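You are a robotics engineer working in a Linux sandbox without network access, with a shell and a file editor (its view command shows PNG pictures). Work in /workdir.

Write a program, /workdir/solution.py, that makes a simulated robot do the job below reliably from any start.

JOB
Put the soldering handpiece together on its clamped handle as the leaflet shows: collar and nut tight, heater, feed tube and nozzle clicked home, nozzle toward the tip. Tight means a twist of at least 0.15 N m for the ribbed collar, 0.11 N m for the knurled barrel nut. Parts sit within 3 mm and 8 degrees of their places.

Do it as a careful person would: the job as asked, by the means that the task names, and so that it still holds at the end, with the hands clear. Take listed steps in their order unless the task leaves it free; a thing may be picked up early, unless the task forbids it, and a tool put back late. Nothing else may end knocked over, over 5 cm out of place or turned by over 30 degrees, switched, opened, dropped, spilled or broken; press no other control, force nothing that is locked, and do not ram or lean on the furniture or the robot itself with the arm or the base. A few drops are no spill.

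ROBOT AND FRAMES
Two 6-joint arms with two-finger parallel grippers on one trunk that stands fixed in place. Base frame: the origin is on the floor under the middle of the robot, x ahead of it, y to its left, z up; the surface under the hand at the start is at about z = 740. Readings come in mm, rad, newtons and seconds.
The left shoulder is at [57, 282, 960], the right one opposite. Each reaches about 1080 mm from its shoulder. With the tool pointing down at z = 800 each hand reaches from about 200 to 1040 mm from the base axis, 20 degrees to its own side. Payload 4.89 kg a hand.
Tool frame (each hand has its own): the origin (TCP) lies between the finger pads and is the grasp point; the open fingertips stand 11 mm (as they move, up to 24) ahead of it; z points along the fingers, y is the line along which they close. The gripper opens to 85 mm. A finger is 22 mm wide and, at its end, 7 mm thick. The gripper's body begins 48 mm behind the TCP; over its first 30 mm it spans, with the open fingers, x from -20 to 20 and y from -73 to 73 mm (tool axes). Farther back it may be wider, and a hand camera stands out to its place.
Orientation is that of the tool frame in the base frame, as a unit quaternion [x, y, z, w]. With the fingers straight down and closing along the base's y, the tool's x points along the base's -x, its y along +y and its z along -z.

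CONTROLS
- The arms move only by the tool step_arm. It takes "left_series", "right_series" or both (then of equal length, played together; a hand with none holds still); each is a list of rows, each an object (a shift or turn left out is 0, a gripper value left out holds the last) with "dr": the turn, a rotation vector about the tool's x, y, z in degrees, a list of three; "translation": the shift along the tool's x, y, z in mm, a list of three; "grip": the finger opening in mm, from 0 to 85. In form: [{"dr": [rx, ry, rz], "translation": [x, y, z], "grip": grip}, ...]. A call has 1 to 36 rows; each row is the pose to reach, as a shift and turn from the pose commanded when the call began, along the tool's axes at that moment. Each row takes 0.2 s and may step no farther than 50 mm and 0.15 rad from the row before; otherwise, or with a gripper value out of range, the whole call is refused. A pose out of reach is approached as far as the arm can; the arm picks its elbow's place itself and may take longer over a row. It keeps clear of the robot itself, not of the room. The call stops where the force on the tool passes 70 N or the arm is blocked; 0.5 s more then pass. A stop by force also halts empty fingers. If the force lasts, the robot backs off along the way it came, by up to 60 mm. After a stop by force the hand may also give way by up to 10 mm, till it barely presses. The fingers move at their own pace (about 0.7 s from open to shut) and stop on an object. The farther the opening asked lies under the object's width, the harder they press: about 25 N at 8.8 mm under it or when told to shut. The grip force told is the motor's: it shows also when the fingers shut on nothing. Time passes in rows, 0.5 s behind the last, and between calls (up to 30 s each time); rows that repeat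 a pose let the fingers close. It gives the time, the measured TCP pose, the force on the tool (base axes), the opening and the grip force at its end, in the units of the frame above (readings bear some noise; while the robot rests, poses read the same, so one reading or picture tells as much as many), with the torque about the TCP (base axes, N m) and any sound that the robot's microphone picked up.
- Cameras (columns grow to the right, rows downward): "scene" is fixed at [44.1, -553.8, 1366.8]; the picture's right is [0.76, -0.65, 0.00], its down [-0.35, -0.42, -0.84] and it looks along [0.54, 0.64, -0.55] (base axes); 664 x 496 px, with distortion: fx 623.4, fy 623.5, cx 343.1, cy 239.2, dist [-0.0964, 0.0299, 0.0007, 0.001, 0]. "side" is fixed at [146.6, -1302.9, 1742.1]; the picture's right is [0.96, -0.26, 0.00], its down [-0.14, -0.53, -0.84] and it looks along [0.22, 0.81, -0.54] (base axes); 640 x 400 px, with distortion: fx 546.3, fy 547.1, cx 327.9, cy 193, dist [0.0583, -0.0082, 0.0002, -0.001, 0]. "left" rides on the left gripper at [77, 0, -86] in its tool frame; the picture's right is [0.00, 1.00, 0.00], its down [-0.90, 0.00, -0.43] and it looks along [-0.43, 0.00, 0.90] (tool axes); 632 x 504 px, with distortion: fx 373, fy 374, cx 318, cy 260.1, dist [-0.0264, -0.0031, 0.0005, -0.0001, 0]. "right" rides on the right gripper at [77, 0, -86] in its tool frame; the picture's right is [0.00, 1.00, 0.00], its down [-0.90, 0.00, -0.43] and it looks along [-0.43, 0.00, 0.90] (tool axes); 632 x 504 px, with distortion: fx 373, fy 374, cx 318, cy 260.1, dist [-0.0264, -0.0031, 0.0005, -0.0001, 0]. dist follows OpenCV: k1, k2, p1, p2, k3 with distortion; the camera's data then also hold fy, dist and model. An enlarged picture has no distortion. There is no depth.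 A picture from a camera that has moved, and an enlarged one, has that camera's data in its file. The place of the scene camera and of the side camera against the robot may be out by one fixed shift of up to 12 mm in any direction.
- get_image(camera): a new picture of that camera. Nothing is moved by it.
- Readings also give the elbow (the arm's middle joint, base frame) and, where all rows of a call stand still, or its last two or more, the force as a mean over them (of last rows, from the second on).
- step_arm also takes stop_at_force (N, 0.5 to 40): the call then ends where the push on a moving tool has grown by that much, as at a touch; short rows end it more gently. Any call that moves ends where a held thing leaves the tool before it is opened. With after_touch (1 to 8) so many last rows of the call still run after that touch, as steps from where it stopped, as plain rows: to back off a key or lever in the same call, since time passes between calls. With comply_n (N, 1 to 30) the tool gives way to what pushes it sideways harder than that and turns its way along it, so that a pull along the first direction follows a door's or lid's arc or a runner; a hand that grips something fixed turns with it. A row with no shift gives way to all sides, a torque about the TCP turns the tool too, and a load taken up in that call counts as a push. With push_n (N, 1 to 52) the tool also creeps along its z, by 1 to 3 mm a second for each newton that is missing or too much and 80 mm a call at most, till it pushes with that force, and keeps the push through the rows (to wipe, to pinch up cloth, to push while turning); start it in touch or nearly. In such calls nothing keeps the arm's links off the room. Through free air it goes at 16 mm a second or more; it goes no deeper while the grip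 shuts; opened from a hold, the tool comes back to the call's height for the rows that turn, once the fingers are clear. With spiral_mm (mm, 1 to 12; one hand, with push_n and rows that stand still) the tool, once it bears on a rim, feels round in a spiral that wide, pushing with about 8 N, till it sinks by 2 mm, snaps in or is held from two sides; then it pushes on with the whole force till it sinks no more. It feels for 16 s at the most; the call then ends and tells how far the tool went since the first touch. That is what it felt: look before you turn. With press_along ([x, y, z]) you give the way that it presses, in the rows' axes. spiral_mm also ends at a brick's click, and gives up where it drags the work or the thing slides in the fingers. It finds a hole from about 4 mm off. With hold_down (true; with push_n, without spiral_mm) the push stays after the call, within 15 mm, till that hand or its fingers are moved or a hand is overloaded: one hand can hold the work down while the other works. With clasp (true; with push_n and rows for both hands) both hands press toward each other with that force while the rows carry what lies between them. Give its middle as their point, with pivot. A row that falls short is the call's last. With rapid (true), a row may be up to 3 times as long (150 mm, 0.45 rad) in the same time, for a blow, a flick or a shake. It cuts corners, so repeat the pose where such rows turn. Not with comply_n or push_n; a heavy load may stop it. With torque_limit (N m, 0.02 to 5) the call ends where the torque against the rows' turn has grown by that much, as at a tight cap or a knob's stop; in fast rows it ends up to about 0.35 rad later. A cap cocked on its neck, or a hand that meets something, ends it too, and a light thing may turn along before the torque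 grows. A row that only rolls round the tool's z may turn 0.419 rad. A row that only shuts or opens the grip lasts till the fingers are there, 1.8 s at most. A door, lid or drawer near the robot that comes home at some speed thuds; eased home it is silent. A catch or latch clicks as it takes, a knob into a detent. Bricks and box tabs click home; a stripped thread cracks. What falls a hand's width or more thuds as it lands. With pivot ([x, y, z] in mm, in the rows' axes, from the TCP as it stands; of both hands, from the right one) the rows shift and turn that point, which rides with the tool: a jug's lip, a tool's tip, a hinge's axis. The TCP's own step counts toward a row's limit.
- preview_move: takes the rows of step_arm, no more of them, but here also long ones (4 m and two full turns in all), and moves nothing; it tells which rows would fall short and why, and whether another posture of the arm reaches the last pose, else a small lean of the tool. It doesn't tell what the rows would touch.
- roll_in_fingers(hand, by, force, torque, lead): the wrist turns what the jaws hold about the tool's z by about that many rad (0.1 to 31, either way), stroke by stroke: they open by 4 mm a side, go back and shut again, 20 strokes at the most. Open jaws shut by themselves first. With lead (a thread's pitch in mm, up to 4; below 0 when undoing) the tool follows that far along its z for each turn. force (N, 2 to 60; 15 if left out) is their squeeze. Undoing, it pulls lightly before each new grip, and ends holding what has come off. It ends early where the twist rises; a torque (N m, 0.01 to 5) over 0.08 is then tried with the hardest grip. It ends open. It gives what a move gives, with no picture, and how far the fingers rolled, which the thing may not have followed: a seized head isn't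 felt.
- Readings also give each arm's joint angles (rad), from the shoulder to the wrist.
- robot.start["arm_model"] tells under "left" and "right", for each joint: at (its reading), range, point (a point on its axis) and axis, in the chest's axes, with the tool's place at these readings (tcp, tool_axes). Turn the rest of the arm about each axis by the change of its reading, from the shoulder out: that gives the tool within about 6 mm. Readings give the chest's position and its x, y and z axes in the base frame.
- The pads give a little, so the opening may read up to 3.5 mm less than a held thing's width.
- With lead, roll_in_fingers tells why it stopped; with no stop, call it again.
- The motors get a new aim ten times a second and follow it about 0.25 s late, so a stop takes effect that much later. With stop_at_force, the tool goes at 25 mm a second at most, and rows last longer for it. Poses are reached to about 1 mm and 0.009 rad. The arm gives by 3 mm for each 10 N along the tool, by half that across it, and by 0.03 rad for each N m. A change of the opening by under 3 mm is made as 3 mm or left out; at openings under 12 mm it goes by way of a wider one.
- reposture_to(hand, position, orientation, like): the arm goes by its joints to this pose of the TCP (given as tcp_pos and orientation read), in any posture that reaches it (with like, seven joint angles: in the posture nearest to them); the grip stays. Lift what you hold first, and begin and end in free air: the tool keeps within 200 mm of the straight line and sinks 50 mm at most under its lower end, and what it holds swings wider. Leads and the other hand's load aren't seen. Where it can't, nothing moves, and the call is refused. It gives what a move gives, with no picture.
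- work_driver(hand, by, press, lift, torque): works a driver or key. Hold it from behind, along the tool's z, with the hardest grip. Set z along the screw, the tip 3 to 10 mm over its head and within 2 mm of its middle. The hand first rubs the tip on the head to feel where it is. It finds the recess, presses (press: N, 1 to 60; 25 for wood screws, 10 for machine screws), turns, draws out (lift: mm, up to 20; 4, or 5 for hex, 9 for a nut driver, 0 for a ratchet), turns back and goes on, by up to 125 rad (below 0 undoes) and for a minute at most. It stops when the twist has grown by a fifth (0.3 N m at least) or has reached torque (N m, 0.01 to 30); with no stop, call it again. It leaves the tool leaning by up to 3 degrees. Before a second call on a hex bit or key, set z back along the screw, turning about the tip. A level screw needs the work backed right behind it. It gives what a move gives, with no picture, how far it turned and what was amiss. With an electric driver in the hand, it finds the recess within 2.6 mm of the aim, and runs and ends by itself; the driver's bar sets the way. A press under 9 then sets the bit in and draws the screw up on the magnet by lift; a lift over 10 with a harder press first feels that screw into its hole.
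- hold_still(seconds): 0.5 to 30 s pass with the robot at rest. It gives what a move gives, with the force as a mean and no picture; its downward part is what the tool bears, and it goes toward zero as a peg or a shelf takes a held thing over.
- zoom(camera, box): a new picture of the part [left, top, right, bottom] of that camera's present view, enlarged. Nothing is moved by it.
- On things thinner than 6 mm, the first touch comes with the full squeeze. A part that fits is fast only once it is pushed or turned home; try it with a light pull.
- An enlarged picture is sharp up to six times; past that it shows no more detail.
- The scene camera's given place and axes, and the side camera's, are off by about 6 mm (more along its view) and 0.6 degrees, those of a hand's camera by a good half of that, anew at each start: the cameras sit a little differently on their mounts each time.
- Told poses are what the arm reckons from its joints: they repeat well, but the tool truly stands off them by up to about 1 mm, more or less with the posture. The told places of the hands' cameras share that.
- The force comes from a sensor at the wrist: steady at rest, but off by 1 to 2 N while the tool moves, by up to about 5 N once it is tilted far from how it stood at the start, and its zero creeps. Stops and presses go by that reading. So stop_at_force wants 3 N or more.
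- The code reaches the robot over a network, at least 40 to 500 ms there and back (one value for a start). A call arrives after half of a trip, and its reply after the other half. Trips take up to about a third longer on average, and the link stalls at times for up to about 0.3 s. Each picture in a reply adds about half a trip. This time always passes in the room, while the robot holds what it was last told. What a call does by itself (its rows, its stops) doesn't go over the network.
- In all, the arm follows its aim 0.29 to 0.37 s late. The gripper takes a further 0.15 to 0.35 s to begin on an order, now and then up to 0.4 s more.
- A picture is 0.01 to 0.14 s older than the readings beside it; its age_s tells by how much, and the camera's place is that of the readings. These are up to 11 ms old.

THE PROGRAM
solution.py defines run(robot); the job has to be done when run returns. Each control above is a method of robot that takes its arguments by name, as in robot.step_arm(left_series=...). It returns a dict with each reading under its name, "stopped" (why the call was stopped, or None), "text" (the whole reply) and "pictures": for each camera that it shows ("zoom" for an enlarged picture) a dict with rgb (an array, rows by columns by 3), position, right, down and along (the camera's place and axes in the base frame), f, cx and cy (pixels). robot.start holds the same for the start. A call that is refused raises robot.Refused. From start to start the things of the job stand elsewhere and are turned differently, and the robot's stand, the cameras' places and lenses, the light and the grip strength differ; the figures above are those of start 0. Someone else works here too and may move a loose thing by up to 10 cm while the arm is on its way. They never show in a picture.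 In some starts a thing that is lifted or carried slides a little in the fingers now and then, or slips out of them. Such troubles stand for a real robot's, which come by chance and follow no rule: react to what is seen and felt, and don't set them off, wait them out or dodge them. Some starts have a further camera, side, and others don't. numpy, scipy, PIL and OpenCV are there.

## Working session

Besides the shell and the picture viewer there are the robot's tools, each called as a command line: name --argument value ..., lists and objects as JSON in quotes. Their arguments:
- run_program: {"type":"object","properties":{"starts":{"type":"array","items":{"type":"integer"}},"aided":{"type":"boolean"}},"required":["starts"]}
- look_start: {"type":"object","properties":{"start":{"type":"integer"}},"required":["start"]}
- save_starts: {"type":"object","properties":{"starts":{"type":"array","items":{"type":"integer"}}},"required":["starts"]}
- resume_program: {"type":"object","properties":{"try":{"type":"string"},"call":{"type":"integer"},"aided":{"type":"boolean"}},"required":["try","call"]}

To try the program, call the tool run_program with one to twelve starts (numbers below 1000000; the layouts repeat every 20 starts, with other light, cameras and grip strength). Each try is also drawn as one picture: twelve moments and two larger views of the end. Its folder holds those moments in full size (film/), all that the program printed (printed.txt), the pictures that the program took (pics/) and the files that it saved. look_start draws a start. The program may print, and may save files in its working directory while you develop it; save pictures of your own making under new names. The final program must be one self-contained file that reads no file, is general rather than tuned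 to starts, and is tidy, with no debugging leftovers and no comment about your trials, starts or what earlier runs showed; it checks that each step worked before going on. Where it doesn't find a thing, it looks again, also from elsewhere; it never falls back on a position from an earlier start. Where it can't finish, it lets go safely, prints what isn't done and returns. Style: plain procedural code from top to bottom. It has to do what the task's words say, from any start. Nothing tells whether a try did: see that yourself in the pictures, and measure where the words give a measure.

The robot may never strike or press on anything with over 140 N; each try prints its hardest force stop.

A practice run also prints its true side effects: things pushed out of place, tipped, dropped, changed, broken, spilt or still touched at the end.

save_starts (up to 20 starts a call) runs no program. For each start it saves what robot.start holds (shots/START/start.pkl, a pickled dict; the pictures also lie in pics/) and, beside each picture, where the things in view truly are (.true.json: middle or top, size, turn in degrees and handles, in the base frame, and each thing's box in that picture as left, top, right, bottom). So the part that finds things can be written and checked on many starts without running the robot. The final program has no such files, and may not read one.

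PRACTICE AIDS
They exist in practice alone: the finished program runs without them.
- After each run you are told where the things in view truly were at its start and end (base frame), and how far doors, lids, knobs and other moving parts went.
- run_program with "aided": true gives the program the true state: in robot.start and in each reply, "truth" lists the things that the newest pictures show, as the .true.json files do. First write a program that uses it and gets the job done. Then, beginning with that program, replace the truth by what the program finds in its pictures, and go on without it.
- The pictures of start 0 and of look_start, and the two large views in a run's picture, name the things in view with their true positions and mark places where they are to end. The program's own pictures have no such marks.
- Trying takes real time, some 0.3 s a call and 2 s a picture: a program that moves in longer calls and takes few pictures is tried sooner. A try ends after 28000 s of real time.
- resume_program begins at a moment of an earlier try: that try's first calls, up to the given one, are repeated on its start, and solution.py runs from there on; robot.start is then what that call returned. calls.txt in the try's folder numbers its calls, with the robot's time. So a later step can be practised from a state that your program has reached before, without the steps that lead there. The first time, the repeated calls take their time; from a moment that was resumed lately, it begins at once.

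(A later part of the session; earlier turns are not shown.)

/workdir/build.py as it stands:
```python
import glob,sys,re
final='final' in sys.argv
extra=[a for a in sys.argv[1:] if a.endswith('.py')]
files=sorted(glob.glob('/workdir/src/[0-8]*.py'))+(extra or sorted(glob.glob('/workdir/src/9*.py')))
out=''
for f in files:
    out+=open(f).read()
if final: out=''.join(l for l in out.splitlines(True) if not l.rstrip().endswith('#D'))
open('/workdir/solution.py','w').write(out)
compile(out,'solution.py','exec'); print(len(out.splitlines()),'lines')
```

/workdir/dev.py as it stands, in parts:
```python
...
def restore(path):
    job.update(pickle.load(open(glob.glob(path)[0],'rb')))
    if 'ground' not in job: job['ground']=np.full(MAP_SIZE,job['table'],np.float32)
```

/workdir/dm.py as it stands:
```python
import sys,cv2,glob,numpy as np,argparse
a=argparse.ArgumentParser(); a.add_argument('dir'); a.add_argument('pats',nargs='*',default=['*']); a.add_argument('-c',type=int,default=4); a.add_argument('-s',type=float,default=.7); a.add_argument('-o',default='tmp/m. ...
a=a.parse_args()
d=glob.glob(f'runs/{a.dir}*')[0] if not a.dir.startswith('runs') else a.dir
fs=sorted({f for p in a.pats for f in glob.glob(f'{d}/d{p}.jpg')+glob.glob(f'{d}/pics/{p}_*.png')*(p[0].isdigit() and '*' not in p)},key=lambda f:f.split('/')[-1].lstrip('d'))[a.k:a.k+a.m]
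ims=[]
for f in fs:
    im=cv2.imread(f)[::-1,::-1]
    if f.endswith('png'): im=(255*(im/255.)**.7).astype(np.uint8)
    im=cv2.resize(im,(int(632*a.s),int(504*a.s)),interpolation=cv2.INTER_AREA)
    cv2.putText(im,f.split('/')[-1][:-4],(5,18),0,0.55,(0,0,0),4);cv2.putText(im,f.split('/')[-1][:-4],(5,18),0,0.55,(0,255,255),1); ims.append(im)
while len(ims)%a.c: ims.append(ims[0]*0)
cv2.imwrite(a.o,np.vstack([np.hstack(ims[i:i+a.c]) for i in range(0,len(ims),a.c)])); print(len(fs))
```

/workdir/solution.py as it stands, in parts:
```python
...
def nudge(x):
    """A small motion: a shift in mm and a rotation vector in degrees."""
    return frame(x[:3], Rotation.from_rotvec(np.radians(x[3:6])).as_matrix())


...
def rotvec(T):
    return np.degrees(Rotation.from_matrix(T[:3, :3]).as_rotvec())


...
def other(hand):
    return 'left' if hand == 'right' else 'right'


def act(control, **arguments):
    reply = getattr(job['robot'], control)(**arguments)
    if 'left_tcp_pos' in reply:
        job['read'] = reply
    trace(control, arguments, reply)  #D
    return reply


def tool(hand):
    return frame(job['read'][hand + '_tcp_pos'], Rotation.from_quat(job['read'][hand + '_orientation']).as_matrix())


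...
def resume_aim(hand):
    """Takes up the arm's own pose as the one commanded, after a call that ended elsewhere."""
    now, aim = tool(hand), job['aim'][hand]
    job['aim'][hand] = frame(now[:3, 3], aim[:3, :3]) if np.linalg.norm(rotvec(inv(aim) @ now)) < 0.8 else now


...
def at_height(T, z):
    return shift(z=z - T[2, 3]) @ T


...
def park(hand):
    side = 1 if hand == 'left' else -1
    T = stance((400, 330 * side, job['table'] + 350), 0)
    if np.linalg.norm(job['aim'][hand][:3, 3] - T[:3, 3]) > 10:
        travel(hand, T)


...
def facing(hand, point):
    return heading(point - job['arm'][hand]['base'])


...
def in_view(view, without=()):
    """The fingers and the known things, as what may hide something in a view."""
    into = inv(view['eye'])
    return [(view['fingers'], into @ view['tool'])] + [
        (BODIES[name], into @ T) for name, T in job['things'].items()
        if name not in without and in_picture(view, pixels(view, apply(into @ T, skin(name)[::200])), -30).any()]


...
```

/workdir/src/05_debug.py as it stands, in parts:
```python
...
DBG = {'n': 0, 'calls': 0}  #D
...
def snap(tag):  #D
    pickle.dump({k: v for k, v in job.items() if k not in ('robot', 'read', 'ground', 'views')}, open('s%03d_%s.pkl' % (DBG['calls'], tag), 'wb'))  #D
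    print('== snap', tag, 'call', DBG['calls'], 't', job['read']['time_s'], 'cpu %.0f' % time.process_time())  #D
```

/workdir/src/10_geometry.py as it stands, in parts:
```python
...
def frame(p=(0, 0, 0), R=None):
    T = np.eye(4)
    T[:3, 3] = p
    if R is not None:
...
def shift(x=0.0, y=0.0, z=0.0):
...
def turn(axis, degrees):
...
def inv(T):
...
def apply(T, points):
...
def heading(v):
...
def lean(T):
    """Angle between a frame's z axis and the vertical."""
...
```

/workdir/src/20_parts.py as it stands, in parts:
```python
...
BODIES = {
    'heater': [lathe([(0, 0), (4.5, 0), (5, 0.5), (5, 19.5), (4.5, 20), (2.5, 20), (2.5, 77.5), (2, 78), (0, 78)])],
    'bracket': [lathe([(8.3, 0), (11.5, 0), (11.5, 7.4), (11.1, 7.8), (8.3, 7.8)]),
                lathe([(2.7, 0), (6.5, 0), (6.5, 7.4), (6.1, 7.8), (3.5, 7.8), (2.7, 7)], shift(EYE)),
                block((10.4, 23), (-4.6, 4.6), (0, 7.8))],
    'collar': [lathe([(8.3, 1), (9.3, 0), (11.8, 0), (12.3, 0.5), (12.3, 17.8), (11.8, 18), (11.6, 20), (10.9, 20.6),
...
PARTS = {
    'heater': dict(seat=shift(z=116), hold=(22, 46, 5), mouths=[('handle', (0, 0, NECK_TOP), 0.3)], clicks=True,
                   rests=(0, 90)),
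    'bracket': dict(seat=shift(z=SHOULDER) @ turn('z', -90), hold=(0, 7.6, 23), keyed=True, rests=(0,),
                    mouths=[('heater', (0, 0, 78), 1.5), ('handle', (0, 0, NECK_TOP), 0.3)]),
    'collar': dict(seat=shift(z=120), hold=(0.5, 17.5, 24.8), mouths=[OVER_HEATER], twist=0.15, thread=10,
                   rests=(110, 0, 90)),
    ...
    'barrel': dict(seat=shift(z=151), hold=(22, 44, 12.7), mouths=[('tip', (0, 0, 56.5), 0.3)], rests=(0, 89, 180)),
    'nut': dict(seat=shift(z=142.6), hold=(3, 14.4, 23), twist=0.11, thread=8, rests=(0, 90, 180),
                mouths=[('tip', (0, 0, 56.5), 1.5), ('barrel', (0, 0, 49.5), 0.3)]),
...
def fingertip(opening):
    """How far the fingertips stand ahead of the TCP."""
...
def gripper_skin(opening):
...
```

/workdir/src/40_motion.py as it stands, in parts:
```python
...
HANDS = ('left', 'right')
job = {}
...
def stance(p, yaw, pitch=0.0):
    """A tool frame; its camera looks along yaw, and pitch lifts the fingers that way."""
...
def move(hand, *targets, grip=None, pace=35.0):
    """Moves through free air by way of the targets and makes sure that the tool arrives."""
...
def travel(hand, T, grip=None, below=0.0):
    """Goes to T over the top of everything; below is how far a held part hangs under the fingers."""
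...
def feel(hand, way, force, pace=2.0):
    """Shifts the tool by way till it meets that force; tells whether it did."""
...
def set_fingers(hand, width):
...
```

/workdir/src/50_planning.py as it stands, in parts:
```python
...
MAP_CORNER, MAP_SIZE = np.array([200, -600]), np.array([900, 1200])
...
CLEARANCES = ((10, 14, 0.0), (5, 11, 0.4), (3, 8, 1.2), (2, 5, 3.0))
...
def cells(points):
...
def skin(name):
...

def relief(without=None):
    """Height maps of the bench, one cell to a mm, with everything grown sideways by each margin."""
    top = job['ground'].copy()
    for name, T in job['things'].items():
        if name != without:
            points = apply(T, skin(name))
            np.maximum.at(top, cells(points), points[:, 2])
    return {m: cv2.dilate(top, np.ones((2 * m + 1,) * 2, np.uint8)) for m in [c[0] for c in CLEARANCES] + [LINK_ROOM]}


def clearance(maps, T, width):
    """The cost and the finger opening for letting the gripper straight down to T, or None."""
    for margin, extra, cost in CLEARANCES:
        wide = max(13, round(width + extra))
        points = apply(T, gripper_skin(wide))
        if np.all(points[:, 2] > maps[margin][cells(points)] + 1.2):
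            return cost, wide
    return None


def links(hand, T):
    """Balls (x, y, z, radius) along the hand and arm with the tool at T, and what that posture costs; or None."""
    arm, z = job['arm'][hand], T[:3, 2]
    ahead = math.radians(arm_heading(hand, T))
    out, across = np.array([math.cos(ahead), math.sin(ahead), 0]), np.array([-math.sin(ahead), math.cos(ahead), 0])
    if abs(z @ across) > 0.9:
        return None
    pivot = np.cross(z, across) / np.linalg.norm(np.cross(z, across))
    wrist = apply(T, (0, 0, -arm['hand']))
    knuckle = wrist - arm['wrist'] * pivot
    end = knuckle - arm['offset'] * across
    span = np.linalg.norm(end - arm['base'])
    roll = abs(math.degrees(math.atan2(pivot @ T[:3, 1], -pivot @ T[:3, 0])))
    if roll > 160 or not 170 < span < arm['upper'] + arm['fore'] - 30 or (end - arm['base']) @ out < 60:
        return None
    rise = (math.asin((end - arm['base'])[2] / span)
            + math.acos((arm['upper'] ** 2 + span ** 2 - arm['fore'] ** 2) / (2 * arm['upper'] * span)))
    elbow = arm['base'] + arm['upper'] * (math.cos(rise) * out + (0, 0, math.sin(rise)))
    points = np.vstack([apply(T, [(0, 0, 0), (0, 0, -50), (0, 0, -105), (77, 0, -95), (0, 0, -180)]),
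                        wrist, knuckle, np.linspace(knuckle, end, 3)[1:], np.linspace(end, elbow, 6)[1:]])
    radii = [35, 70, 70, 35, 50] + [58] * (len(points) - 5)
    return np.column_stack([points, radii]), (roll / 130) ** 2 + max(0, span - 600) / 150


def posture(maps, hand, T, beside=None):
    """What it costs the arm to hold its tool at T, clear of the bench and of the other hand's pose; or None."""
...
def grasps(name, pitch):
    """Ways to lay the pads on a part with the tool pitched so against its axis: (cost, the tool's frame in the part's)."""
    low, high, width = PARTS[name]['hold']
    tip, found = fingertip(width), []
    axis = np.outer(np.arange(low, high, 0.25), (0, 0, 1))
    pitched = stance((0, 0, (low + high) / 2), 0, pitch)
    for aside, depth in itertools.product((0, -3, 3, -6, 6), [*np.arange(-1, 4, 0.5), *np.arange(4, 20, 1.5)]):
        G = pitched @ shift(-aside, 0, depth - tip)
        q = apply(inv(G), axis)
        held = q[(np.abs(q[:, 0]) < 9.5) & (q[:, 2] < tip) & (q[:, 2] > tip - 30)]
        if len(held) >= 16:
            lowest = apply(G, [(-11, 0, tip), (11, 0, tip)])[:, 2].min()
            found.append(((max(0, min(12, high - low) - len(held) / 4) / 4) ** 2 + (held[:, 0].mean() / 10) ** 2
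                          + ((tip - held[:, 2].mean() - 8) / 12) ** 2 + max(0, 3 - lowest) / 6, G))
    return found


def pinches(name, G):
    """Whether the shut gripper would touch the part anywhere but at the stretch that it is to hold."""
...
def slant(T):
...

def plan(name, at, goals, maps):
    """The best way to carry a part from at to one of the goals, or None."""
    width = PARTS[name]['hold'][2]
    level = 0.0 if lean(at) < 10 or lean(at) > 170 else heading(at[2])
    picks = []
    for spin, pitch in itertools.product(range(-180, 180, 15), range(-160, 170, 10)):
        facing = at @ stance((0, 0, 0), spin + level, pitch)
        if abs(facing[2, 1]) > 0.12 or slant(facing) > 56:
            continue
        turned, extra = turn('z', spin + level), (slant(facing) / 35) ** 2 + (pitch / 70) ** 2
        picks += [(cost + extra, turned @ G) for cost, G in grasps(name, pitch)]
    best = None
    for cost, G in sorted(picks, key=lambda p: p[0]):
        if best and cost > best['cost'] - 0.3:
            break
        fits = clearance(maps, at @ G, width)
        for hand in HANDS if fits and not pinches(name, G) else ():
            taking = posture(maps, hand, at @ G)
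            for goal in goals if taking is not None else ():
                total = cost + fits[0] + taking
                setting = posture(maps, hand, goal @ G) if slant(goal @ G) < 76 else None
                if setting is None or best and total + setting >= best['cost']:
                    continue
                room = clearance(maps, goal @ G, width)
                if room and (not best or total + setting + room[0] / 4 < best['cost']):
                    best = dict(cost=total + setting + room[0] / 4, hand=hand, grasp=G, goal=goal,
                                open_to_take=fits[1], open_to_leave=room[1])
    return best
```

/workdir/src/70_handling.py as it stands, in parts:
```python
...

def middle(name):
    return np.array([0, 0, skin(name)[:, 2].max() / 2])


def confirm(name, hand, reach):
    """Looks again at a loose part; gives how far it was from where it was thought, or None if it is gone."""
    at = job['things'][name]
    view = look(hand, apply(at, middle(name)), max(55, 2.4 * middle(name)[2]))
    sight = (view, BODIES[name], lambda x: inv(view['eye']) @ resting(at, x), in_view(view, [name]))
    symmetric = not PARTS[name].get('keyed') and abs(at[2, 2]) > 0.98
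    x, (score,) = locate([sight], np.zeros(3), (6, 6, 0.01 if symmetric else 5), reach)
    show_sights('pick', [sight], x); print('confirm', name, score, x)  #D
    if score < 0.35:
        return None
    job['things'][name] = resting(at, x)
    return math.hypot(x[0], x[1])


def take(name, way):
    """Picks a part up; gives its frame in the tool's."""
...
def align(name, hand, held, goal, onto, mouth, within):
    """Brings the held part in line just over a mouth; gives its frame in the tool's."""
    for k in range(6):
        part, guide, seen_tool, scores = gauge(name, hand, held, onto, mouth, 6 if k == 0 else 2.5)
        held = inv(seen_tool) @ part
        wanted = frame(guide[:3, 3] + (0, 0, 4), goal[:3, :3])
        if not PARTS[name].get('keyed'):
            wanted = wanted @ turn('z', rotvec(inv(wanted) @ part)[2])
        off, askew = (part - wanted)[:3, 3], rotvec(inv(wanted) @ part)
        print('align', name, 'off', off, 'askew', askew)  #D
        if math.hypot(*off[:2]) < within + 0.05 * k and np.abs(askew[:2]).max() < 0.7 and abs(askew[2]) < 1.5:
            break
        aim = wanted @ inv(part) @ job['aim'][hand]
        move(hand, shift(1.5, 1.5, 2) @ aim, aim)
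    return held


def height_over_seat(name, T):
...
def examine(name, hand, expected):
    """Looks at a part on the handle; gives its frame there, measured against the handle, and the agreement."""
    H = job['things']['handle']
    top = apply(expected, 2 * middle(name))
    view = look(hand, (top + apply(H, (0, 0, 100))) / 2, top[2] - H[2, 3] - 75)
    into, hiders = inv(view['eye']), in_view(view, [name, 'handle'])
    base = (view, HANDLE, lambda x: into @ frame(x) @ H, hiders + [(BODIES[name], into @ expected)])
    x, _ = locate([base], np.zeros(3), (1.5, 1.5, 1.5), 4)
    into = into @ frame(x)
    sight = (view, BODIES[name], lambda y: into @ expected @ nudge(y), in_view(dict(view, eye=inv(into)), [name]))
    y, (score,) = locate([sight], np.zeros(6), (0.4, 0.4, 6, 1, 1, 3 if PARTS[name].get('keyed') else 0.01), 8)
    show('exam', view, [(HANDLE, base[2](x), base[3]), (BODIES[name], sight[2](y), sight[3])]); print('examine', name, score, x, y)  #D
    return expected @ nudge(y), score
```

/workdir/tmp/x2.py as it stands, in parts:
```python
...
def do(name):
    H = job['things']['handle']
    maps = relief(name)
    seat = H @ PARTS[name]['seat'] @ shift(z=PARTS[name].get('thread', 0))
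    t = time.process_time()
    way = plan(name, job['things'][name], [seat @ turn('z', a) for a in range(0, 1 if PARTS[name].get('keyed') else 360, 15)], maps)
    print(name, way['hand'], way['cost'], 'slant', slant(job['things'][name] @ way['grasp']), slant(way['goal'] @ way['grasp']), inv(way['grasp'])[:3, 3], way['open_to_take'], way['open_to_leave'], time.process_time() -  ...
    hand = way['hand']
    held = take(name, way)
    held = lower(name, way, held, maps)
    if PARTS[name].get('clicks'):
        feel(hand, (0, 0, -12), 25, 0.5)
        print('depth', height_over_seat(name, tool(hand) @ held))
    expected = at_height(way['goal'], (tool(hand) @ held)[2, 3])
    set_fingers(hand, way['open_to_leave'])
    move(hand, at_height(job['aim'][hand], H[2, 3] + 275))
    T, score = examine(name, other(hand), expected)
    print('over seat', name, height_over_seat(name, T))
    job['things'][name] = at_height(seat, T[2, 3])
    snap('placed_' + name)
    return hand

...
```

```bash
cd /workdir && python - <<'E'
s=open('src/50_planning.py').read()
a=s.index('def clearance'); b=s.index('def links')
s=s[:a]+'''def clearance(maps, T, width):
    """The cost and the finger opening for letting the gripper straight down to T, or None."""
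    def clear(margin, extra, every):
        points = apply(T, gripper_skin(max(13, round(width + extra)))[::every])
        return np.all(points[:, 2] > maps[margin][cells(points)] + 1.2)

    for margin, extra, cost in CLEARANCES if clear(*CLEARANCES[-1][:2], 11) else ():
        if clear(margin, extra, 11) and clear(margin, extra, 1):
            return cost, max(13, round(width + extra))
    return None


'''+s[b:]
s=s.replace("    return found\n\n\ndef pinches","    return sorted(found, key=lambda grasp: grasp[0])\n\n\ndef pinches")
a=s.index('def plan')
s=s[:a]+'''def plan(name, at, goals, maps):
    """The best way to carry a part from at to one of the goals, or None."""
    low, high, width = PARTS[name]['hold']
    level = heading(at[2]) if abs(at[2, 2]) < 0.98 else 0.0
    holds, best = [], None
    for spin, pitch in itertools.product(np.arange(0, 360, 15) + level, [*range(-160, 170, 10), -25, -15, 15, 25]):
        start, turned = (at, turn('z', spin)) if PARTS[name].get('keyed') else (at @ turn('z', spin), np.eye(4))
        rough = turned @ stance((0, 0, (low + high) / 2), 0, pitch) @ shift(z=-18)
        if abs((start @ rough)[2, 1]) < 0.12 and slant(start @ rough) < 56 and grasps(name, pitch):
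            holds.append(((slant(start @ rough) / 35) ** 2 + (pitch / 70) ** 2, start, turned, rough, pitch))
    ends = {}
    for (cost, start, turned, rough, pitch), hand in itertools.product(sorted(holds, key=lambda h: h[0]), HANDS):
        taking = posture(maps, hand, start @ rough)
        if taking is None or best and cost + taking > best['cost']:
            continue
        key = (hand, rough.tobytes())
        if key not in ends:
            costs = [(posture(maps, hand, g @ rough), g) for g in goals if slant(g @ rough) < 76]
            ends[key] = sorted([c for c in costs if c[0] is not None], key=lambda c: c[0])[:6]
        for (setting, goal), (grip, G) in itertools.product(ends[key], grasps(name, pitch)):
            total, G = cost + taking + setting + grip, turned @ G
            if best and total > best['cost'] - 0.15:
                continue
            there = clearance(maps, start @ G, width)
            here = there and clearance(maps, goal @ G, width)
            if here and not pinches(name, G) and (not best or total + there[0] + here[0] / 4 < best['cost']):
                best = dict(cost=total + there[0] + here[0] / 4, hand=hand, start=start, grasp=G, goal=goal,
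                            open_to_take=there[1], open_to_leave=here[1])
    return best


def plan_fitting(name, at, maps):
    seat = job['things']['handle'] @ PARTS[name]['seat'] @ shift(z=PARTS[name].get('thread', 0))
    spins = [0] if PARTS[name].get('keyed') else range(0, 360, 15)
    return plan(name, at, [seat @ turn('z', spin) for spin in spins], maps)


def lying(name, tilt):
    """A part's frame when it rests with that tilt on a top at height 0, its middle over the origin."""
    T = turn('y', tilt) @ frame(-middle(name))
    return shift(z=-apply(T, skin(name))[:, 2].min()) @ T


def plan_staging(name, at, maps):
    """A way to set a part down on a free patch of the mat so that it can be fitted from there, or None."""
    room = cv2.distanceTransform((maps[2] < job['table'] + 1).astype(np.uint8), cv2.DIST_L2, 5)
    grid = np.stack(np.indices(MAP_SIZE), -1) + MAP_CORNER
    away = np.linalg.norm(grid - job['things']['handle'][:2, 3] + (150, 0), axis=-1)
    spot = grid[np.unravel_index((np.minimum(room, 75) - 0.12 * away).argmax(), MAP_SIZE)]
    pose = lying(name, 90) if at[2, 2] < -0.9 else frame(R=at[:3, :3]) @ frame(-middle(name))
    if not PARTS[name].get('keyed') and abs(at[2, 2]) < 0.9:
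        pose = lying(name, lean(at))
    pose = shift(z=job['table'] - apply(pose, skin(name))[:, 2].min()) @ pose
    goals = [shift(*spot) @ turn('z', yaw) @ pose for yaw in range(0, 360, 45)]
    onward = [(plan_fitting(name, goal, maps), goal) for goal in goals]
    onward = sorted([(way['cost'], k, goal) for k, (way, goal) in enumerate(onward) if way])
    flips = [np.eye(4)] if PARTS[name].get('keyed') else [np.eye(4), turn('z', 180)]
    for n in (2, 4, 8):
        way = plan(name, at, [goal @ flip for _, _, goal in onward[:n] for flip in flips], maps)
        if way:
            return way
    return None
'''
open('src/50_planning.py','w').write(s)
s=open('src/70_handling.py').read()
a=s.index('def middle'); b=s.index('def confirm')
mid=s[a:b]; s=s[:a]+s[b:]
s=s.replace("    at = job['things'][name]\n    rise =","    at = job['things'][name] = way['start']\n    rise =")
open('src/70_handling.py','w').write(s)
s=open('src/50_planning.py').read()
s=s.replace("def relief(",mid+"def relief(")
open('src/50_planning.py','w').write(s)
E
cat > tmp/p1.py <<'E'
exec(open('/workdir/dev.py').read())
restore('/workdir/runs/012*/s046*')
H=job['things']['handle']
def pr(name,way,t):
    if way: print(name, way['hand'], round(way['cost'],2), 'slant %.0f %.0f'%(slant(way['start'] @ way['grasp']), slant(way['goal'] @ way['grasp'])), inv(way['grasp'])[:3, 3], way['open_to_take'], way['open_to_leave'],way['goal'][:3,3],way['goal'][:3,2], 'cpu %.1f'%(time.process_time() - t))
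    else: print(name,None, time.process_time() - t)
for name in list(PARTS)[1:]:
    t=time.process_time()
    maps=relief(name); at=job['things'][name]; seat=H@PARTS[name]['seat']
    way=plan_fitting(name,at,maps); pr(name,way,t)
    if not way:
        way=plan_staging(name,at,maps); pr(name,way,t)
        way=plan_fitting(name,way['goal'],maps); pr(name,way,t)
    job['things'][name]=seat
E
python tmp/p1.py
```

```text
bracket left 3.76 slant 25 25 [ 7.61  0.   26.46] 37 28 [560.41  30.14 852.03] [0. 0. 1.] cpu 7.0
collar None 0.6262292809999987
collar left 3.07 slant 10 10 [11.86  0.   11.84] 39 39 [410.    67.66 758.03] [-0.   -0.94 -0.34] cpu 3.4
collar left 2.61 slant 40 70 [14.46  0.   22.48] 39 39 [560.41  30.14 870.03] [0. 0. 1.] cpu 3.5
spacer right 0.18 slant 0 0 [ 0.    0.   27.15] 23 20 [560.41  30.14 891.03] [0. 0. 1.] cpu 0.8
tip left 0.11 slant 0 0 [ 0.   0.  38.9] 23 20 [560.41  30.14 906.03] [0. 0. 1.] cpu 1.1
barrel left 0.18 slant 0 0 [ 0.    0.   51.38] 27 24 [560.41  30.14 891.03] [0. 0. 1.] cpu 1.0
nut right 0.16 slant 0 0 [ 0.    0.   26.72] 37 34 [560.41  30.14 890.63] [0. 0. 1.] cpu 0.7
tube right 0.8 slant 15 15 [12.55  0.   66.75] 24 18 [560.44   2.14 852.03] [0. 0. 1.] cpu 15.3
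nozzle right 1.09 slant 0 0 [ 3.   0.  27.4] 24 21 [560.44   2.14 908.03] [0. 0. 1.] cpu 1.1
```

```bash
cd /workdir && python - <<'E'
s=open('src/50_planning.py').read()
a=s.index("        for (setting, goal), (grip, G) in itertools"); b=s.index("def plan_fitting")
s=s[:a]+'''        for grip, G in grasps(name, pitch) if ends[key] else ():
            total, G = cost + taking + grip, turned @ G
            if best and total + ends[key][0][0] > best['cost'] - 0.25:
                break
            there = clearance(maps, start @ G, width)
            for setting, goal in ends[key] if there else ():
                here = clearance(maps, goal @ G, width)
                if here and not pinches(name, G):
                    way = dict(cost=total + setting + there[0] + here[0] / 8, hand=hand, start=start, grasp=G,
                               goal=goal, open_to_take=there[1], open_to_leave=here[1])
                    best = min(best or way, way, key=lambda w: w['cost'])
                    break
    return best


'''+s[b:]
open('src/50_planning.py','w').write(s)
s=open('tmp/x2.py').read()
s=s.replace("""    way = plan(name, job['things'][name], [seat @ turn('z', a) for a in range(0, 1 if PARTS[name].get('keyed') else 360, 15)], maps)
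""","""    way = plan_fitting(name, job['things'][name], maps)
    if not way:
        way = plan_staging(name, job['things'][name], maps)
        hand = way['hand']
        held = take(name, way)
        travel(hand, shift(z=8) @ way['goal'] @ inv(held), below=20)
        feel(hand, (0, 0, -11), 3, 1)
        job['things'][name] = way['goal']
        set_fingers(hand, way['open_to_leave'])
        move(hand, shift(z=40) @ job['aim'][hand])
        confirm(name, hand, 10)
        snap('staged')
        way = plan_fitting(name, job['things'][name], maps)
""")
s=s.replace("slant(job['things'][name] @ way['grasp'])","slant(way['start'] @ way['grasp'])")
open('tmp/x2.py','w').write(s)
E
python tmp/p1.py; python build.py tmp/x2.py
```

```text
bracket left 3.39 slant 25 25 [ 7.61  0.   26.46] 37 28 [560.41  30.14 852.03] [0. 0. 1.] cpu 7.1
collar None 0.48092836600000055
collar right 3.23 slant 10 10 [11.86  0.   11.84] 39 39 [420.37  42.63 758.03] [-0.66  0.66 -0.34] cpu 2.5
collar left 2.61 slant 40 70 [-14.46   0.    22.48] 39 39 [560.41  30.14 870.03] [0. 0. 1.] cpu 2.6
spacer left 0.29 slant 0 0 [ 0.    0.   27.15] 23 17 [560.41  30.14 891.03] [0. 0. 1.] cpu 1.2
tip left 0.15 slant 0 0 [ 0.   0.  38.9] 23 17 [560.41  30.14 906.03] [0. 0. 1.] cpu 1.0
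barrel left 0.13 slant 0 0 [ 0.    0.   51.38] 27 24 [560.41  30.14 891.03] [0. 0. 1.] cpu 1.2
nut right 0.11 slant 0 0 [ 0.    0.   26.72] 37 34 [560.41  30.14 890.63] [0. 0. 1.] cpu 0.9
tube right 0.63 slant 10 10 [ 5.42  0.   63.16] 24 15 [560.44   2.14 852.03] [0. 0. 1.] cpu 2.1
nozzle right 1.1 slant 0 0 [ 0.   0.  25.9] 24 21 [560.44   2.14 908.03] [0. 0. 1.] cpu 1.0
1045 lines
```

run_program --starts '[13]' --aided true

```text
start 13: the program ran to its end; ended at 352 s after 135 calls; force stops 0; side effects: none; picture: runs/013_start13/film.png
truly, at the start (base frame, mm): feed bracket middle [689.0, 36.0, 744.0], turned 124.0 degrees; brass spacer middle [411.0, -28.0, 747.0], turned 52.0 degrees; soldering tip middle [550.0, 240.0, 776.0], turned 90.0 degrees; steel barrel middle [513.0, -67.0, 765.0], turned -5.0 degrees; ceramic heater middle [610.0, 240.0, 787.0], turned -90.0 degrees; ribbed collar middle [684.0, -20.0, 753.0], turned 78.0 degrees; knurled barrel nut middle [550.0, -155.0, 747.0], turned 63.0 degrees; feed tube middle [625.0, -100.0, 780.0], turned -90.0 degrees; bent nozzle middle [616.0, -160.0, 772.0], turned 0.0 degrees; orange-banded potentiometer middle [529.0, -313.0, 761.0], turned -90.0 degrees; leaflet middle [832.0, 88.0, 873.0], turned -90.0 degrees; blue-banded potentiometer middle [529.0, -359.0, 761.0], turned -90.0 degrees; orange-sleeved lead middle [637.0, -313.0, 760.0]; blue-sleeved lead middle [637.0, -359.0, 760.0]; purple-banded potentiometer middle [529.0, -405.0, 761.0], turned -90.0 degrees; tub of rivets middle [871.0, 409.0, 769.0], turned -77.0 degrees
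truly, at the end (base frame, mm): feed bracket middle [560.0, 19.0, 856.0], turned -89.0 degrees; brass spacer middle [411.0, -28.0, 747.0], turned 52.0 degrees; soldering tip middle [550.0, 240.0, 776.0], turned 90.0 degrees; steel barrel middle [513.0, -67.0, 765.0], turned -5.0 degrees; ceramic heater middle [560.0, 30.0, 895.0], turned -120.0 degrees; ribbed collar middle [560.0, 30.0, 876.0], turned 28.0 degrees; knurled barrel nut middle [550.0, -155.0, 747.0], turned 63.0 degrees; feed tube middle [625.0, -100.0, 780.0], turned -90.0 degrees; bent nozzle middle [616.0, -160.0, 772.0], turned 0.0 degrees; leaflet middle [832.0, 88.0, 873.0], turned -90.0 degrees; orange-banded potentiometer middle [529.0, -313.0, 761.0], turned -90.0 degrees; orange-sleeved lead middle [637.0, -313.0, 760.0]; blue-banded potentiometer middle [529.0, -359.0, 761.0], turned -90.0 degrees; three-way plug middle [740.0, -317.0, 745.0], turned -90.0 degrees
36 roll_in_fingers {'hand': 'left', 'by': 12.56, 'torque': 0.2, 'lead': 0.5} [560.2, 29.3, 891.4] F [0.5, 0.5, 0.5] w 37.6 | fingers rolled: 0.14 strokes: 2 stopped: the twist at the wrist rose to the torque asked for
time_s: 336.2
left_tcp_pos: [560.2, 29.3, 891.4]
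left_orientation: [0.404, 0.915, 0.0, -0.001]
left_contact_force: [0.5, 0.5, 0.5]
left_mean force: [0.23, 0.51, 0.35]
left_ft_torque: [-0.06, 0.06, 0.02]
left_gripper_width: 37.6
left_gripper_force: 0.0
left_joint angles: [0.45, 0.459, 0.0, 1.67, 2.128, 1.571, -0.38]
left_elbow: [225.9, 331.8, 1341.0]
right_tcp_pos: [419.4, 2.9, 1016.1]
right_orientation: [-0.096, 0.913, 0.041, 0.393]
right_contact_force: [-1.9, 0.3, -0.3]
right_mean force: [-1.83, 0.51, -0.16]
right_ft_torque: [-0.07, -0.19, -0.06]
right_gripper_width: 85.3
right_gripper_force: 0.1
right_joint angles: [0.803, 0.106, 0.0, 2.21, 3.035, 1.99, 0.435]
right_elbow: [85.9, -383.0, 1382.9]
chest position: [-0.1, 0.0, 960.0]
chest axes: [[1.0, 0.0, 0.0], [0.0, 1.0, 0.0], [0.0, 0.0, 1.0]]
fingers rolled: 0.14
strokes: 2
stopped: the twist at the wrist rose to the torque asked for
examine collar 0.3557715470779629 [ 0.65 -1.03 -0.32] [-0.03  0.11 -0.19  0.54 -2.3   0.  ]
over seat -5.734293154091574e-05
   #133 t=350 roll_in_fingers {'hand': 'left', 'by': 12.56, 'torque': 0.2, 'lead': 0.5} [559.9, 29.8, 891.6] F [-0.4, 0.3, -0.3] w 37.6 | fingers rolled: 0.0 strokes: 2 stopped: the twist at the wrist rose to the torque asked for
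time_s: 350.4
left_tcp_pos: [559.9, 29.8, 891.6]
left_orientation: [0.402, 0.916, 0.0, -0.001]
left_contact_force: [-0.4, 0.3, -0.3]
left_mean force: [-0.22, 0.39, -0.02]
left_ft_torque: [-0.02, -0.06, 0.03]
left_gripper_width: 37.6
left_gripper_force: 0.0
left_joint angles: [0.45, 0.457, 0.0, 1.672, 2.128, 1.571, -0.377]
left_elbow: [225.9, 331.8, 1341.0]
right_tcp_pos: [419.4, 2.9, 1016.1]
right_orientation: [-0.096, 0.913, 0.041, 0.393]
right_contact_force: [-2.0, 0.3, -0.1]
right_mean force: [-1.77, 0.49, -0.25]
right_ft_torque: [-0.07, -0.19, -0.05]
right_gripper_width: 85.3
right_gripper_force: 0.1
right_joint angles: [0.803, 0.106, 0.0, 2.21, 3.035, 1.99, 0.435]
right_elbow: [85.9, -383.0, 1382.9]
chest position: [-0.1, 0.0, 960.0]
chest axes: [[1.0, 0.0, 0.0], [0.0, 1.0, 0.0], [0.0, 0.0, 1.0]]
fingers rolled: 0.0
strokes: 2
stopped: the twist at the wrist rose to the torque asked for
examine collar 0.3848330386409501 [ 0.66 -1.03 -0.4 ] [ 0.02  0.21 -0.08  0.62 -1.95  0.  ]
over seat -0.08046739998894736
```

```bash
cd /workdir && grep -vE "^(left_|right_|chest|time_s|cal |fingers rolled|strokes|stopped:)" runs/013_start13/printed.txt | sed 's/the force on the tool changed.*//' | cut -c1-220 | tail -n +14; python dm.py 013 '*pick' '*exam' '*gauge' -c 6 -s 0.5 -k 7 -m 30
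```

```text
align heater off [-0.52 -0.66 -0.04] askew [-0.16 -0.31 -0.  ]
gauge heater [0.81 0.74 0.76 0.71] [-0.01 -0.    0.03  0.02  0.09  0.   -0.25  0.79  0.12  0.01  0.17 -0.    1.23 -1.49 -0.26]
align heater off [-0.11  0.12 -0.32] askew [ 0.11  0.23 -0.  ]
== snap aligned_heater call 49 t 77.5 cpu 8
   #50 t=81 step_arm {'left_series': 12, 'stop_at_force': 4} [559.6, 29.3, 916.0] F [-0.4, 0.1, -0.3] w 4.8 | 
   #51 t=83 step_arm {'left_series': 6, 'stop_at_force': 4} [559.7, 29.1, 911.4] F [0.6, 0.1, 0.6] w 4.8 | stopped in row 5 (left hand): 
depth heater True 1.5571217582722738
   #52 t=88 step_arm {'left_series': 24, 'stop_at_force': 25} [559.9, 28.8, 908.4] F [-1.4, 0.3, 20.3] w 4.8 | heard: snap
depth -1.4423956102359625
examine heater 0.7170357688568356 [ 0.85 -0.83 -0.07] [ 0.04  0.07  1.06  0.13 -0.11 -0.  ]
over seat heater -0.3809419742801765
== snap placed_heater call 55 t 91.6 cpu 8
bracket left 3.385343760828441 slant 24.99999999999997 24.99999999999997 [ 7.61  0.   26.46] 37 28 3.4938216850000003
confirm bracket 0.7823081287186436 [-0.57 -0.1  -0.21]
   #60 t=106 step_arm {'left_series': 4, 'stop_at_force': 6} [693.3, 29.6, 767.4] F [1.2, 0.7, 0.6] w 36.8 | 
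gauge bracket [0.74 0.92 0.71 0.77] [-0.01 -0.57  1.53 -0.01 -0.07  0.85 -0.4  -0.06  1.13 -0.06  0.07 -0.    0.11 -1.18 -0.62]
align bracket off [1.   0.71 5.25] askew [ 0.24 -0.13  0.74]
   #67 t=124 step_arm {'left_series': 18, 'stop_at_force': 4} [559.6, 26.7, 900.5] F [-0.8, 0.1, -0.2] w 22.5 | 
gauge bracket [0.74 0.58 0.68 0.64] [-0.42  0.11 -0.23  0.02  0.16  0.04 -0.29  0.59  0.49 -0.21  0.15 -0.    0.92 -1.63 -0.8 ]
align bracket off [ 1.   0.6 -0.2] askew [0.25 0.04 0.78]
gauge bracket [0.73 0.6  0.7  0.66] [ 0.15 -0.04  0.08 -0.01 -0.05 -0.05 -0.15  0.42  0.6  -0.18  0.16  0.    1.06 -1.3  -1.03]
align bracket off [-0.28 -0.38  0.76] askew [-0.19 -0.27  0.21]
gauge bracket [0.75 0.61 0.7  0.66] [-0.05  0.01 -0.04 -0.01  0.02  0.03 -0.13  0.41  0.52 -0.17  0.16  0.    0.89 -1.36 -0.88]
align bracket off [-0.65  0.51 -0.1 ] askew [-0.03  0.46 -0.26]
gauge bracket [0.75 0.61 0.69 0.64] [-0.   -0.    0.    0.    0.   -0.01 -0.1   0.66  0.57 -0.18  0.15  0.    0.82 -1.62 -0.95]
align bracket off [ 0.49 -0.   -0.31] askew [0.24 0.03 0.25]
gauge bracket [0.74 0.6  0.68 0.66] [ 0.16 -0.04  0.1  -0.01 -0.06 -0.05 -0.32  0.32  0.61 -0.17  0.16  0.    1.02 -1.27 -0.97]
align bracket off [-0.24 -0.52 -0.06] askew [-0.19 -0.29 -0.3 ]
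gauge bracket [0.75 0.61 0.7  0.67] [ 0.04 -0.01  0.01  0.01 -0.    0.   -0.1   0.43  0.75 -0.14  0.16  0.    0.98 -1.32 -1.17]
align bracket off [ 0.25  0.23 -0.06] askew [ 0.22 -0.02  0.19]
== snap aligned_bracket call 85 t 135.6 cpu 17
   #86 t=140 step_arm {'left_series': 12, 'stop_at_force': 4} [559.1, 26.3, 889.2] F [-1.1, 0.7, -0.4] w 22.5 | 
   #87 t=142 step_arm {'left_series': 8, 'stop_at_force': 4} [558.9, 26.2, 879.0] F [-1.1, 0.3, 0.6] w 22.5 | stopped in row 8 (left hand): 
depth bracket True 1.0556585695446756
examine bracket 0.7289515685316815 [ 0.67 -1.   -0.24] [ 0.06 -0.18 -0.67  0.14  0.09  0.3 ]
over seat bracket 0.3826928790318789
== snap placed_bracket call 90 t 145.1 cpu 18
confirm collar 0.5841392980335564 [ 1.14 -1.68  2.04]
   #95 t=162 step_arm {'right_series': 8, 'stop_at_force': 6} [684.0, -22.1, 768.6] F [0.8, 0.4, -0.2] w 39.3 | 
   #99 t=174 step_arm {'right_series': 11, 'stop_at_force': 3} [410.4, 52.4, 768.8] F [0.4, 0.3, -0.5] w 23.9 | stopped in row 9 (right hand): 
confirm collar 0.6635199828965255 [ 0.93 -1.06 -0.22]
== snap staged call 102 t 176.1 cpu 22
collar left 2.6259096153987658 slant 40.0 69.99999999999999 [-14.46   0.    22.98] 39 39 4.810284574000001
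confirm collar 0.526969656433481 [-0.43  0.9  -0.32]
   #107 t=191 step_arm {'left_series': 9, 'stop_at_force': 6} [402.4, 60.7, 766.5] F [2.2, 0.3, 1.2] w 38.9 | 
gauge collar [0.6  0.85 0.63 0.89] [ 0.19  0.58 -0.15  0.34  0.13  0.   -0.18  0.72  0.58 -0.1   0.16  0.    0.7  -1.63 -0.28]
align collar off [ 0.29 -0.41  5.14] askew [ 0.43  0.2  -0.  ]
gauge collar [0.63 0.88 0.61 0.86] [-0.02 -0.03 -0.   -0.15  0.07  0.   -0.19  0.92  0.39 -0.14  0.17 -0.    0.92 -1.87 -0.18]
align collar off [-0.26  0.06  0.26] askew [ 0.05 -0.18 -0.  ]
== snap aligned_collar call 116 t 206.8 cpu 24
   #117 t=211 step_arm {'left_series': 12, 'stop_at_force': 4} [568.5, 44.7, 947.0] F [0.8, 2.0, -0.2] w 23.9 | 
   #118 t=218 step_arm {'left_series': 35, 'stop_at_force': 4} [568.3, 44.6, 885.4] F [1.1, 1.5, 0.1] w 23.9 | stopped in row 33 (left hand): 
depth collar True 3.75323687106993
examine collar 0.7057901509222695 [ 0.57 -0.98 -0.28] [-0.27  0.39  1.   -1.52 -1.35  0.  ]
over seat collar 4.753555296379091
== snap placed_collar call 121 t 220.7 cpu 25
   #123 t=230 step_arm {'left_series': 13, 'stop_at_force': 5} [560.1, 29.4, 892.1] F [0.0, -0.2, 0.8] w 36.3 | 
== snap toscrew call 123 t 229.7 cpu 25
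   #124 t=282 roll_in_fingers {'hand': 'left', 'by': 12.56, 'torque': 0.2, 'lead': 0.5} [559.8, 29.7, 890.4] F [0.3, 0.3, 0.4] w 37.6 | fingers rolled: 12.566 strokes: 6
examine collar 0.38962374539198863 [ 0.66 -0.97 -0.32] [-0.09 -0.   -3.99 -0.2  -0.37  0.  ]
over seat 0.7672249616263116
   #127 t=321 roll_in_fingers {'hand': 'left', 'by': 12.56, 'torque': 0.2, 'lead': 0.5} [559.9, 29.8, 890.5] F [0.0, 0.5, -0.1] w 37.6 | fingers rolled: 6.405 strokes: 5 stopped: the twist at the wrist rose to the torque
examine collar 0.6773919909668672 [ 0.69 -1.04 -0.37] [-0.34 -0.03 -0.58  0.12 -2.    0.  ]
over seat 0.18557164213655142
   #130 t=336 roll_in_fingers {'hand': 'left', 'by': 12.56, 'torque': 0.2, 'lead': 0.5} [560.2, 29.3, 891.4] F [0.5, 0.5, 0.5] w 37.6 | fingers rolled: 0.14 strokes: 2 stopped: the twist at the wrist rose to the torque a
examine collar 0.3557715470779629 [ 0.65 -1.03 -0.32] [-0.03  0.11 -0.19  0.54 -2.3   0.  ]
over seat -5.734293154091574e-05
   #133 t=350 roll_in_fingers {'hand': 'left', 'by': 12.56, 'torque': 0.2, 'lead': 0.5} [559.9, 29.8, 891.6] F [-0.4, 0.3, -0.3] w 37.6 | fingers rolled: 0.0 strokes: 2 stopped: the twist at the wrist rose to the torque 
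examine collar 0.3848330386409501 [ 0.66 -1.03 -0.4 ] [ 0.02  0.21 -0.08  0.62 -1.95  0.  ]
over seat -0.08046739998894736
30
```

View /workdir/tmp/m.png

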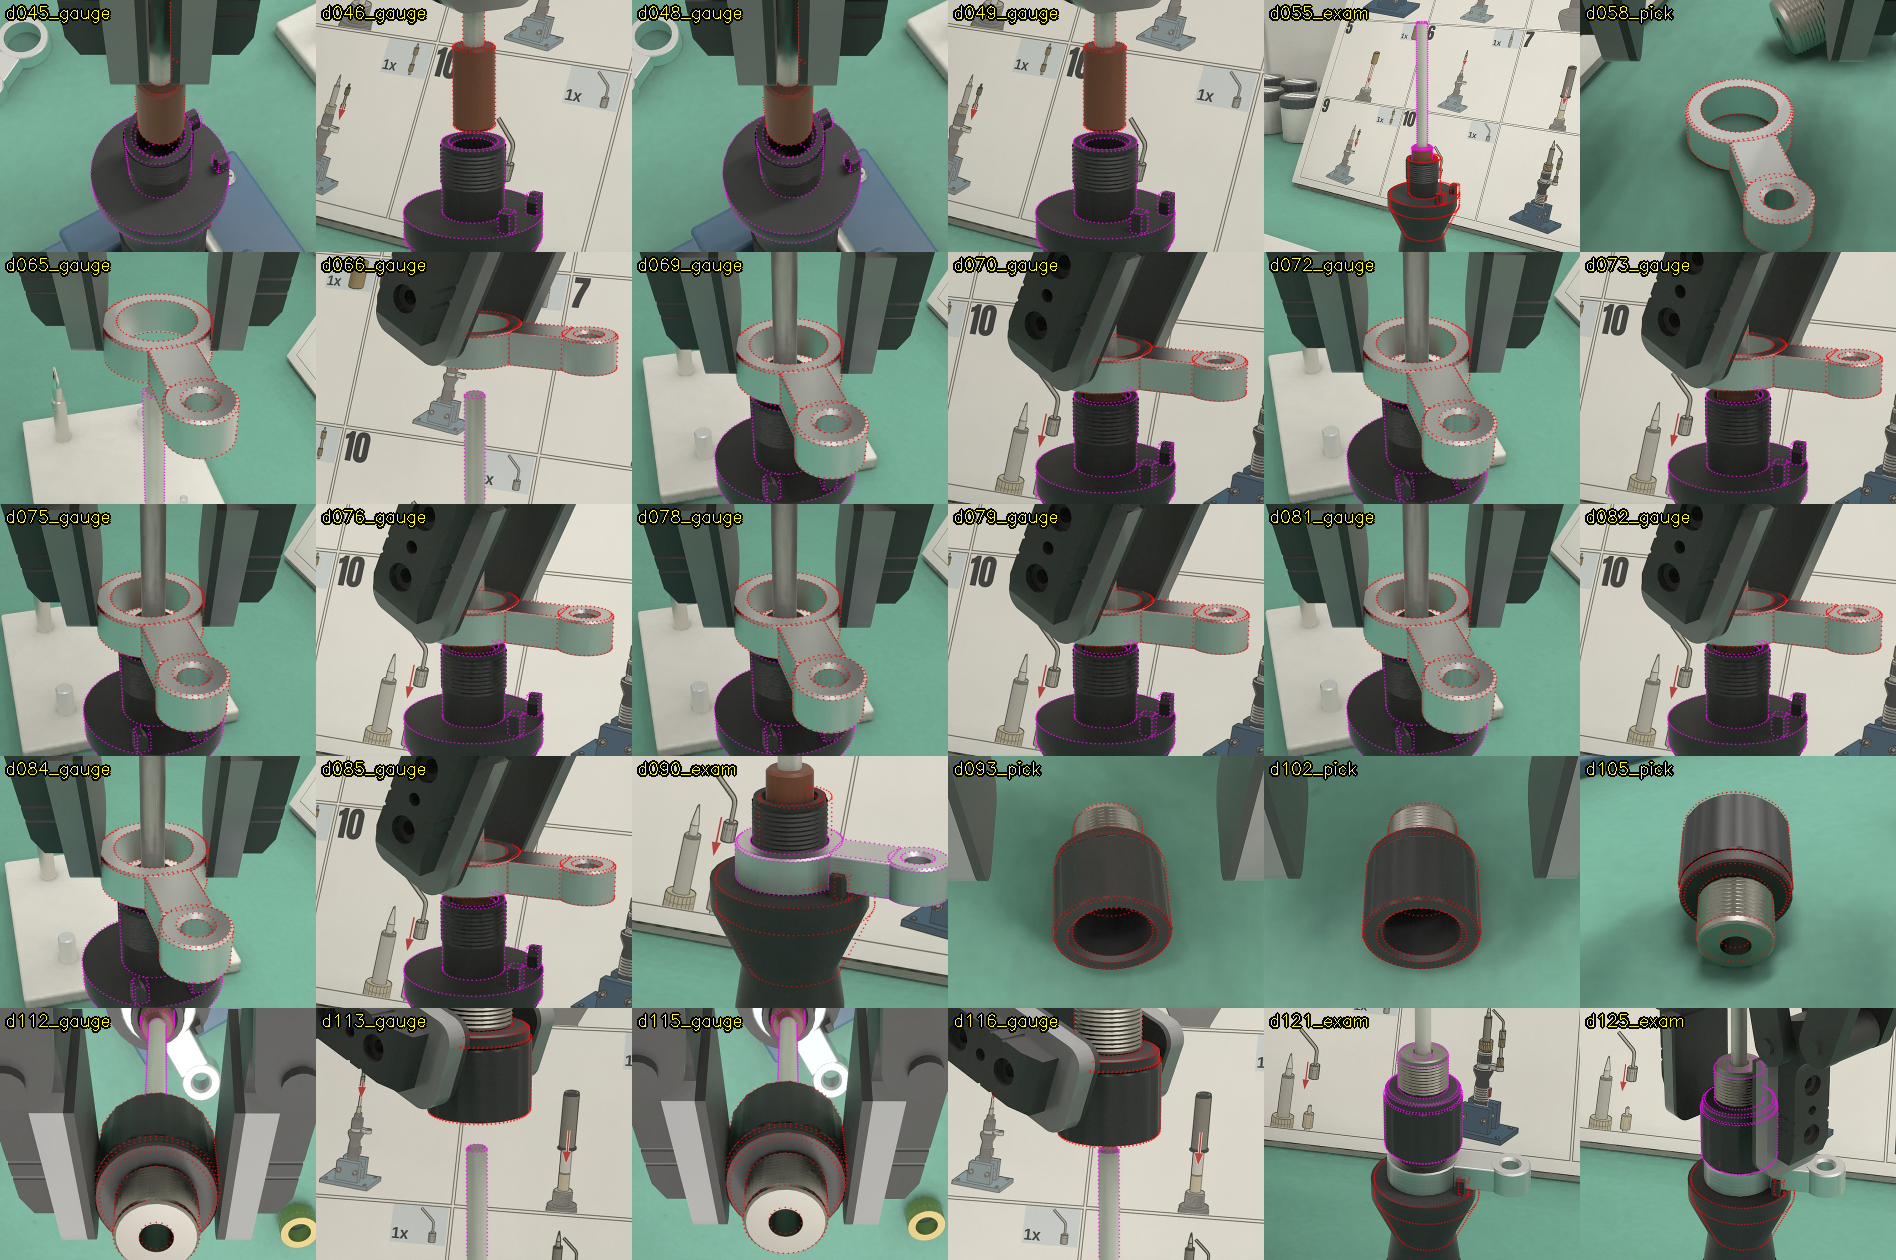

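```bash
cd /workdir
cat > mkres.py <<'E'
import sys,glob,base64,zlib
run,snap,body=sys.argv[1:4]
f=glob.glob(f'/workdir/runs/{run}*/s{snap}*.pkl')[0]
blob=base64.b64encode(zlib.compress(open(f,'rb').read(),9)).decode()
open('/workdir/tmp/_res.py','w').write(f'''

import base64, zlib
def resume(robot):
    job.update(pickle.loads(zlib.decompress(base64.b64decode("{blob}"))))
    job.update(robot=robot, read=job.get('read', robot.start))
    if 'left_tcp_pos' in robot.start: job['read'] = robot.start
    DBG['calls'] = {int(f.split('/')[-1][1:4])}
    if 'ground' not in job: job['ground'] = np.full(MAP_SIZE, job['table'], np.float32)
'''+open(body).read())
print(f)
E
cat > log.sh <<'E'
#!/bin/bash
cat /workdir/runs/$1*/printed.txt | sed 's/: the force on the tool changed.*//; s/_series//; s/step_arm //' | cut -c1-${2:-220}
E
chmod +x log.sh
sed -i "s/if k not in ('robot', 'read', 'ground', 'views')}/if k not in ('robot', 'read', 'views')} | {'read': {k: v for k, v in job['read'].items() if k != 'pictures'}}/" src/05_debug.py
python - <<'E'
s=open('src/70_handling.py').read()
s=s.replace('''        aim = wanted @ inv(part) @ job['aim'][hand]
''','''        tries = 1 if math.hypot(*off[:2]) > 1.4 or np.abs(askew).max() > 2 else tries + 1
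        error = inv(part) @ wanted
        aim = part @ nudge(np.r_[error[:3, 3], rotvec(error)] / tries) @ inv(part) @ job['aim'][hand]
''').replace("    for k in range(6):\n        part, guide","    tries = 0\n    for k in range(6):\n        part, guide")
s=s.replace('''    into = into @ frame(x)
    sight = (view, BODIES[name], lambda y: into @ expected @ nudge(y), in_view(dict(view, eye=inv(into)), [name]))''','''    trued = into @ frame(x)
    sight = (view, BODIES[name], lambda y: trued @ expected @ nudge(y), in_view(dict(view, eye=inv(trued)), [name]))''')
open('src/70_handling.py','w').write(s)
s=open('src/20_parts.py').read()
s=s.replace("thread=10","thread=4.7").replace("thread=8","thread=4.5").replace("0.3)","0.4)")
open('src/20_parts.py','w').write(s)
s=open('tmp/x2.py').read()
s=s[:s.index('def run')]+'''
def screw(name, hand, low, torque):
    H = job['things']['handle']
    T = stance(apply(H, (0, 0, low + fingertip(24))), facing(hand, H[:3, 3]))
    travel(hand, shift(z=40) @ T, grip=36)
    feel(hand, (0, 0, -40), 5, 4)
    snap('toscrew')
    for k in range(4):
        r = act('roll_in_fingers', hand=hand, by=12.56, torque=torque, lead=0.1)
        resume_aim(hand)
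        move(hand, T)
        if 'fingers rolled: 0.0' in r['text']: break
    print([k for k in r if not k.startswith(('left', 'right'))], r['stopped'])
    move(hand, at_height(job['aim'][hand], H[2, 3] + 275))
    P, score = examine(name, other(hand), job['things'][name])
    print('over seat', height_over_seat(name, P))
    job['things'][name] = at_height(job['things'][name], P[2, 3])
    snap('screwed')

def run(robot):
    resume(robot)
    job['aim'] = {h: tool(h) for h in HANDS}
    job['things']['collar'] = job['things']['handle'] @ PARTS['collar']['seat']
    for name in ('spacer', 'tip', 'barrel', 'nut'):
        hand = do(name)
    screw('nut', hand, job['things']['tip'][2, 3] - job['table'] + 57 - 70, 0.165)
    for name in ('tube', 'nozzle'):
        hand = do(name)
    park('left'); park('right')
'''
open('tmp/x3.py','w').write(s)
E
python mkres.py 013 123 tmp/x3.py; python build.py tmp/_res.py
```

```text
/workdir/runs/013_start13/s123_toscrew.pkl
1069 lines
```

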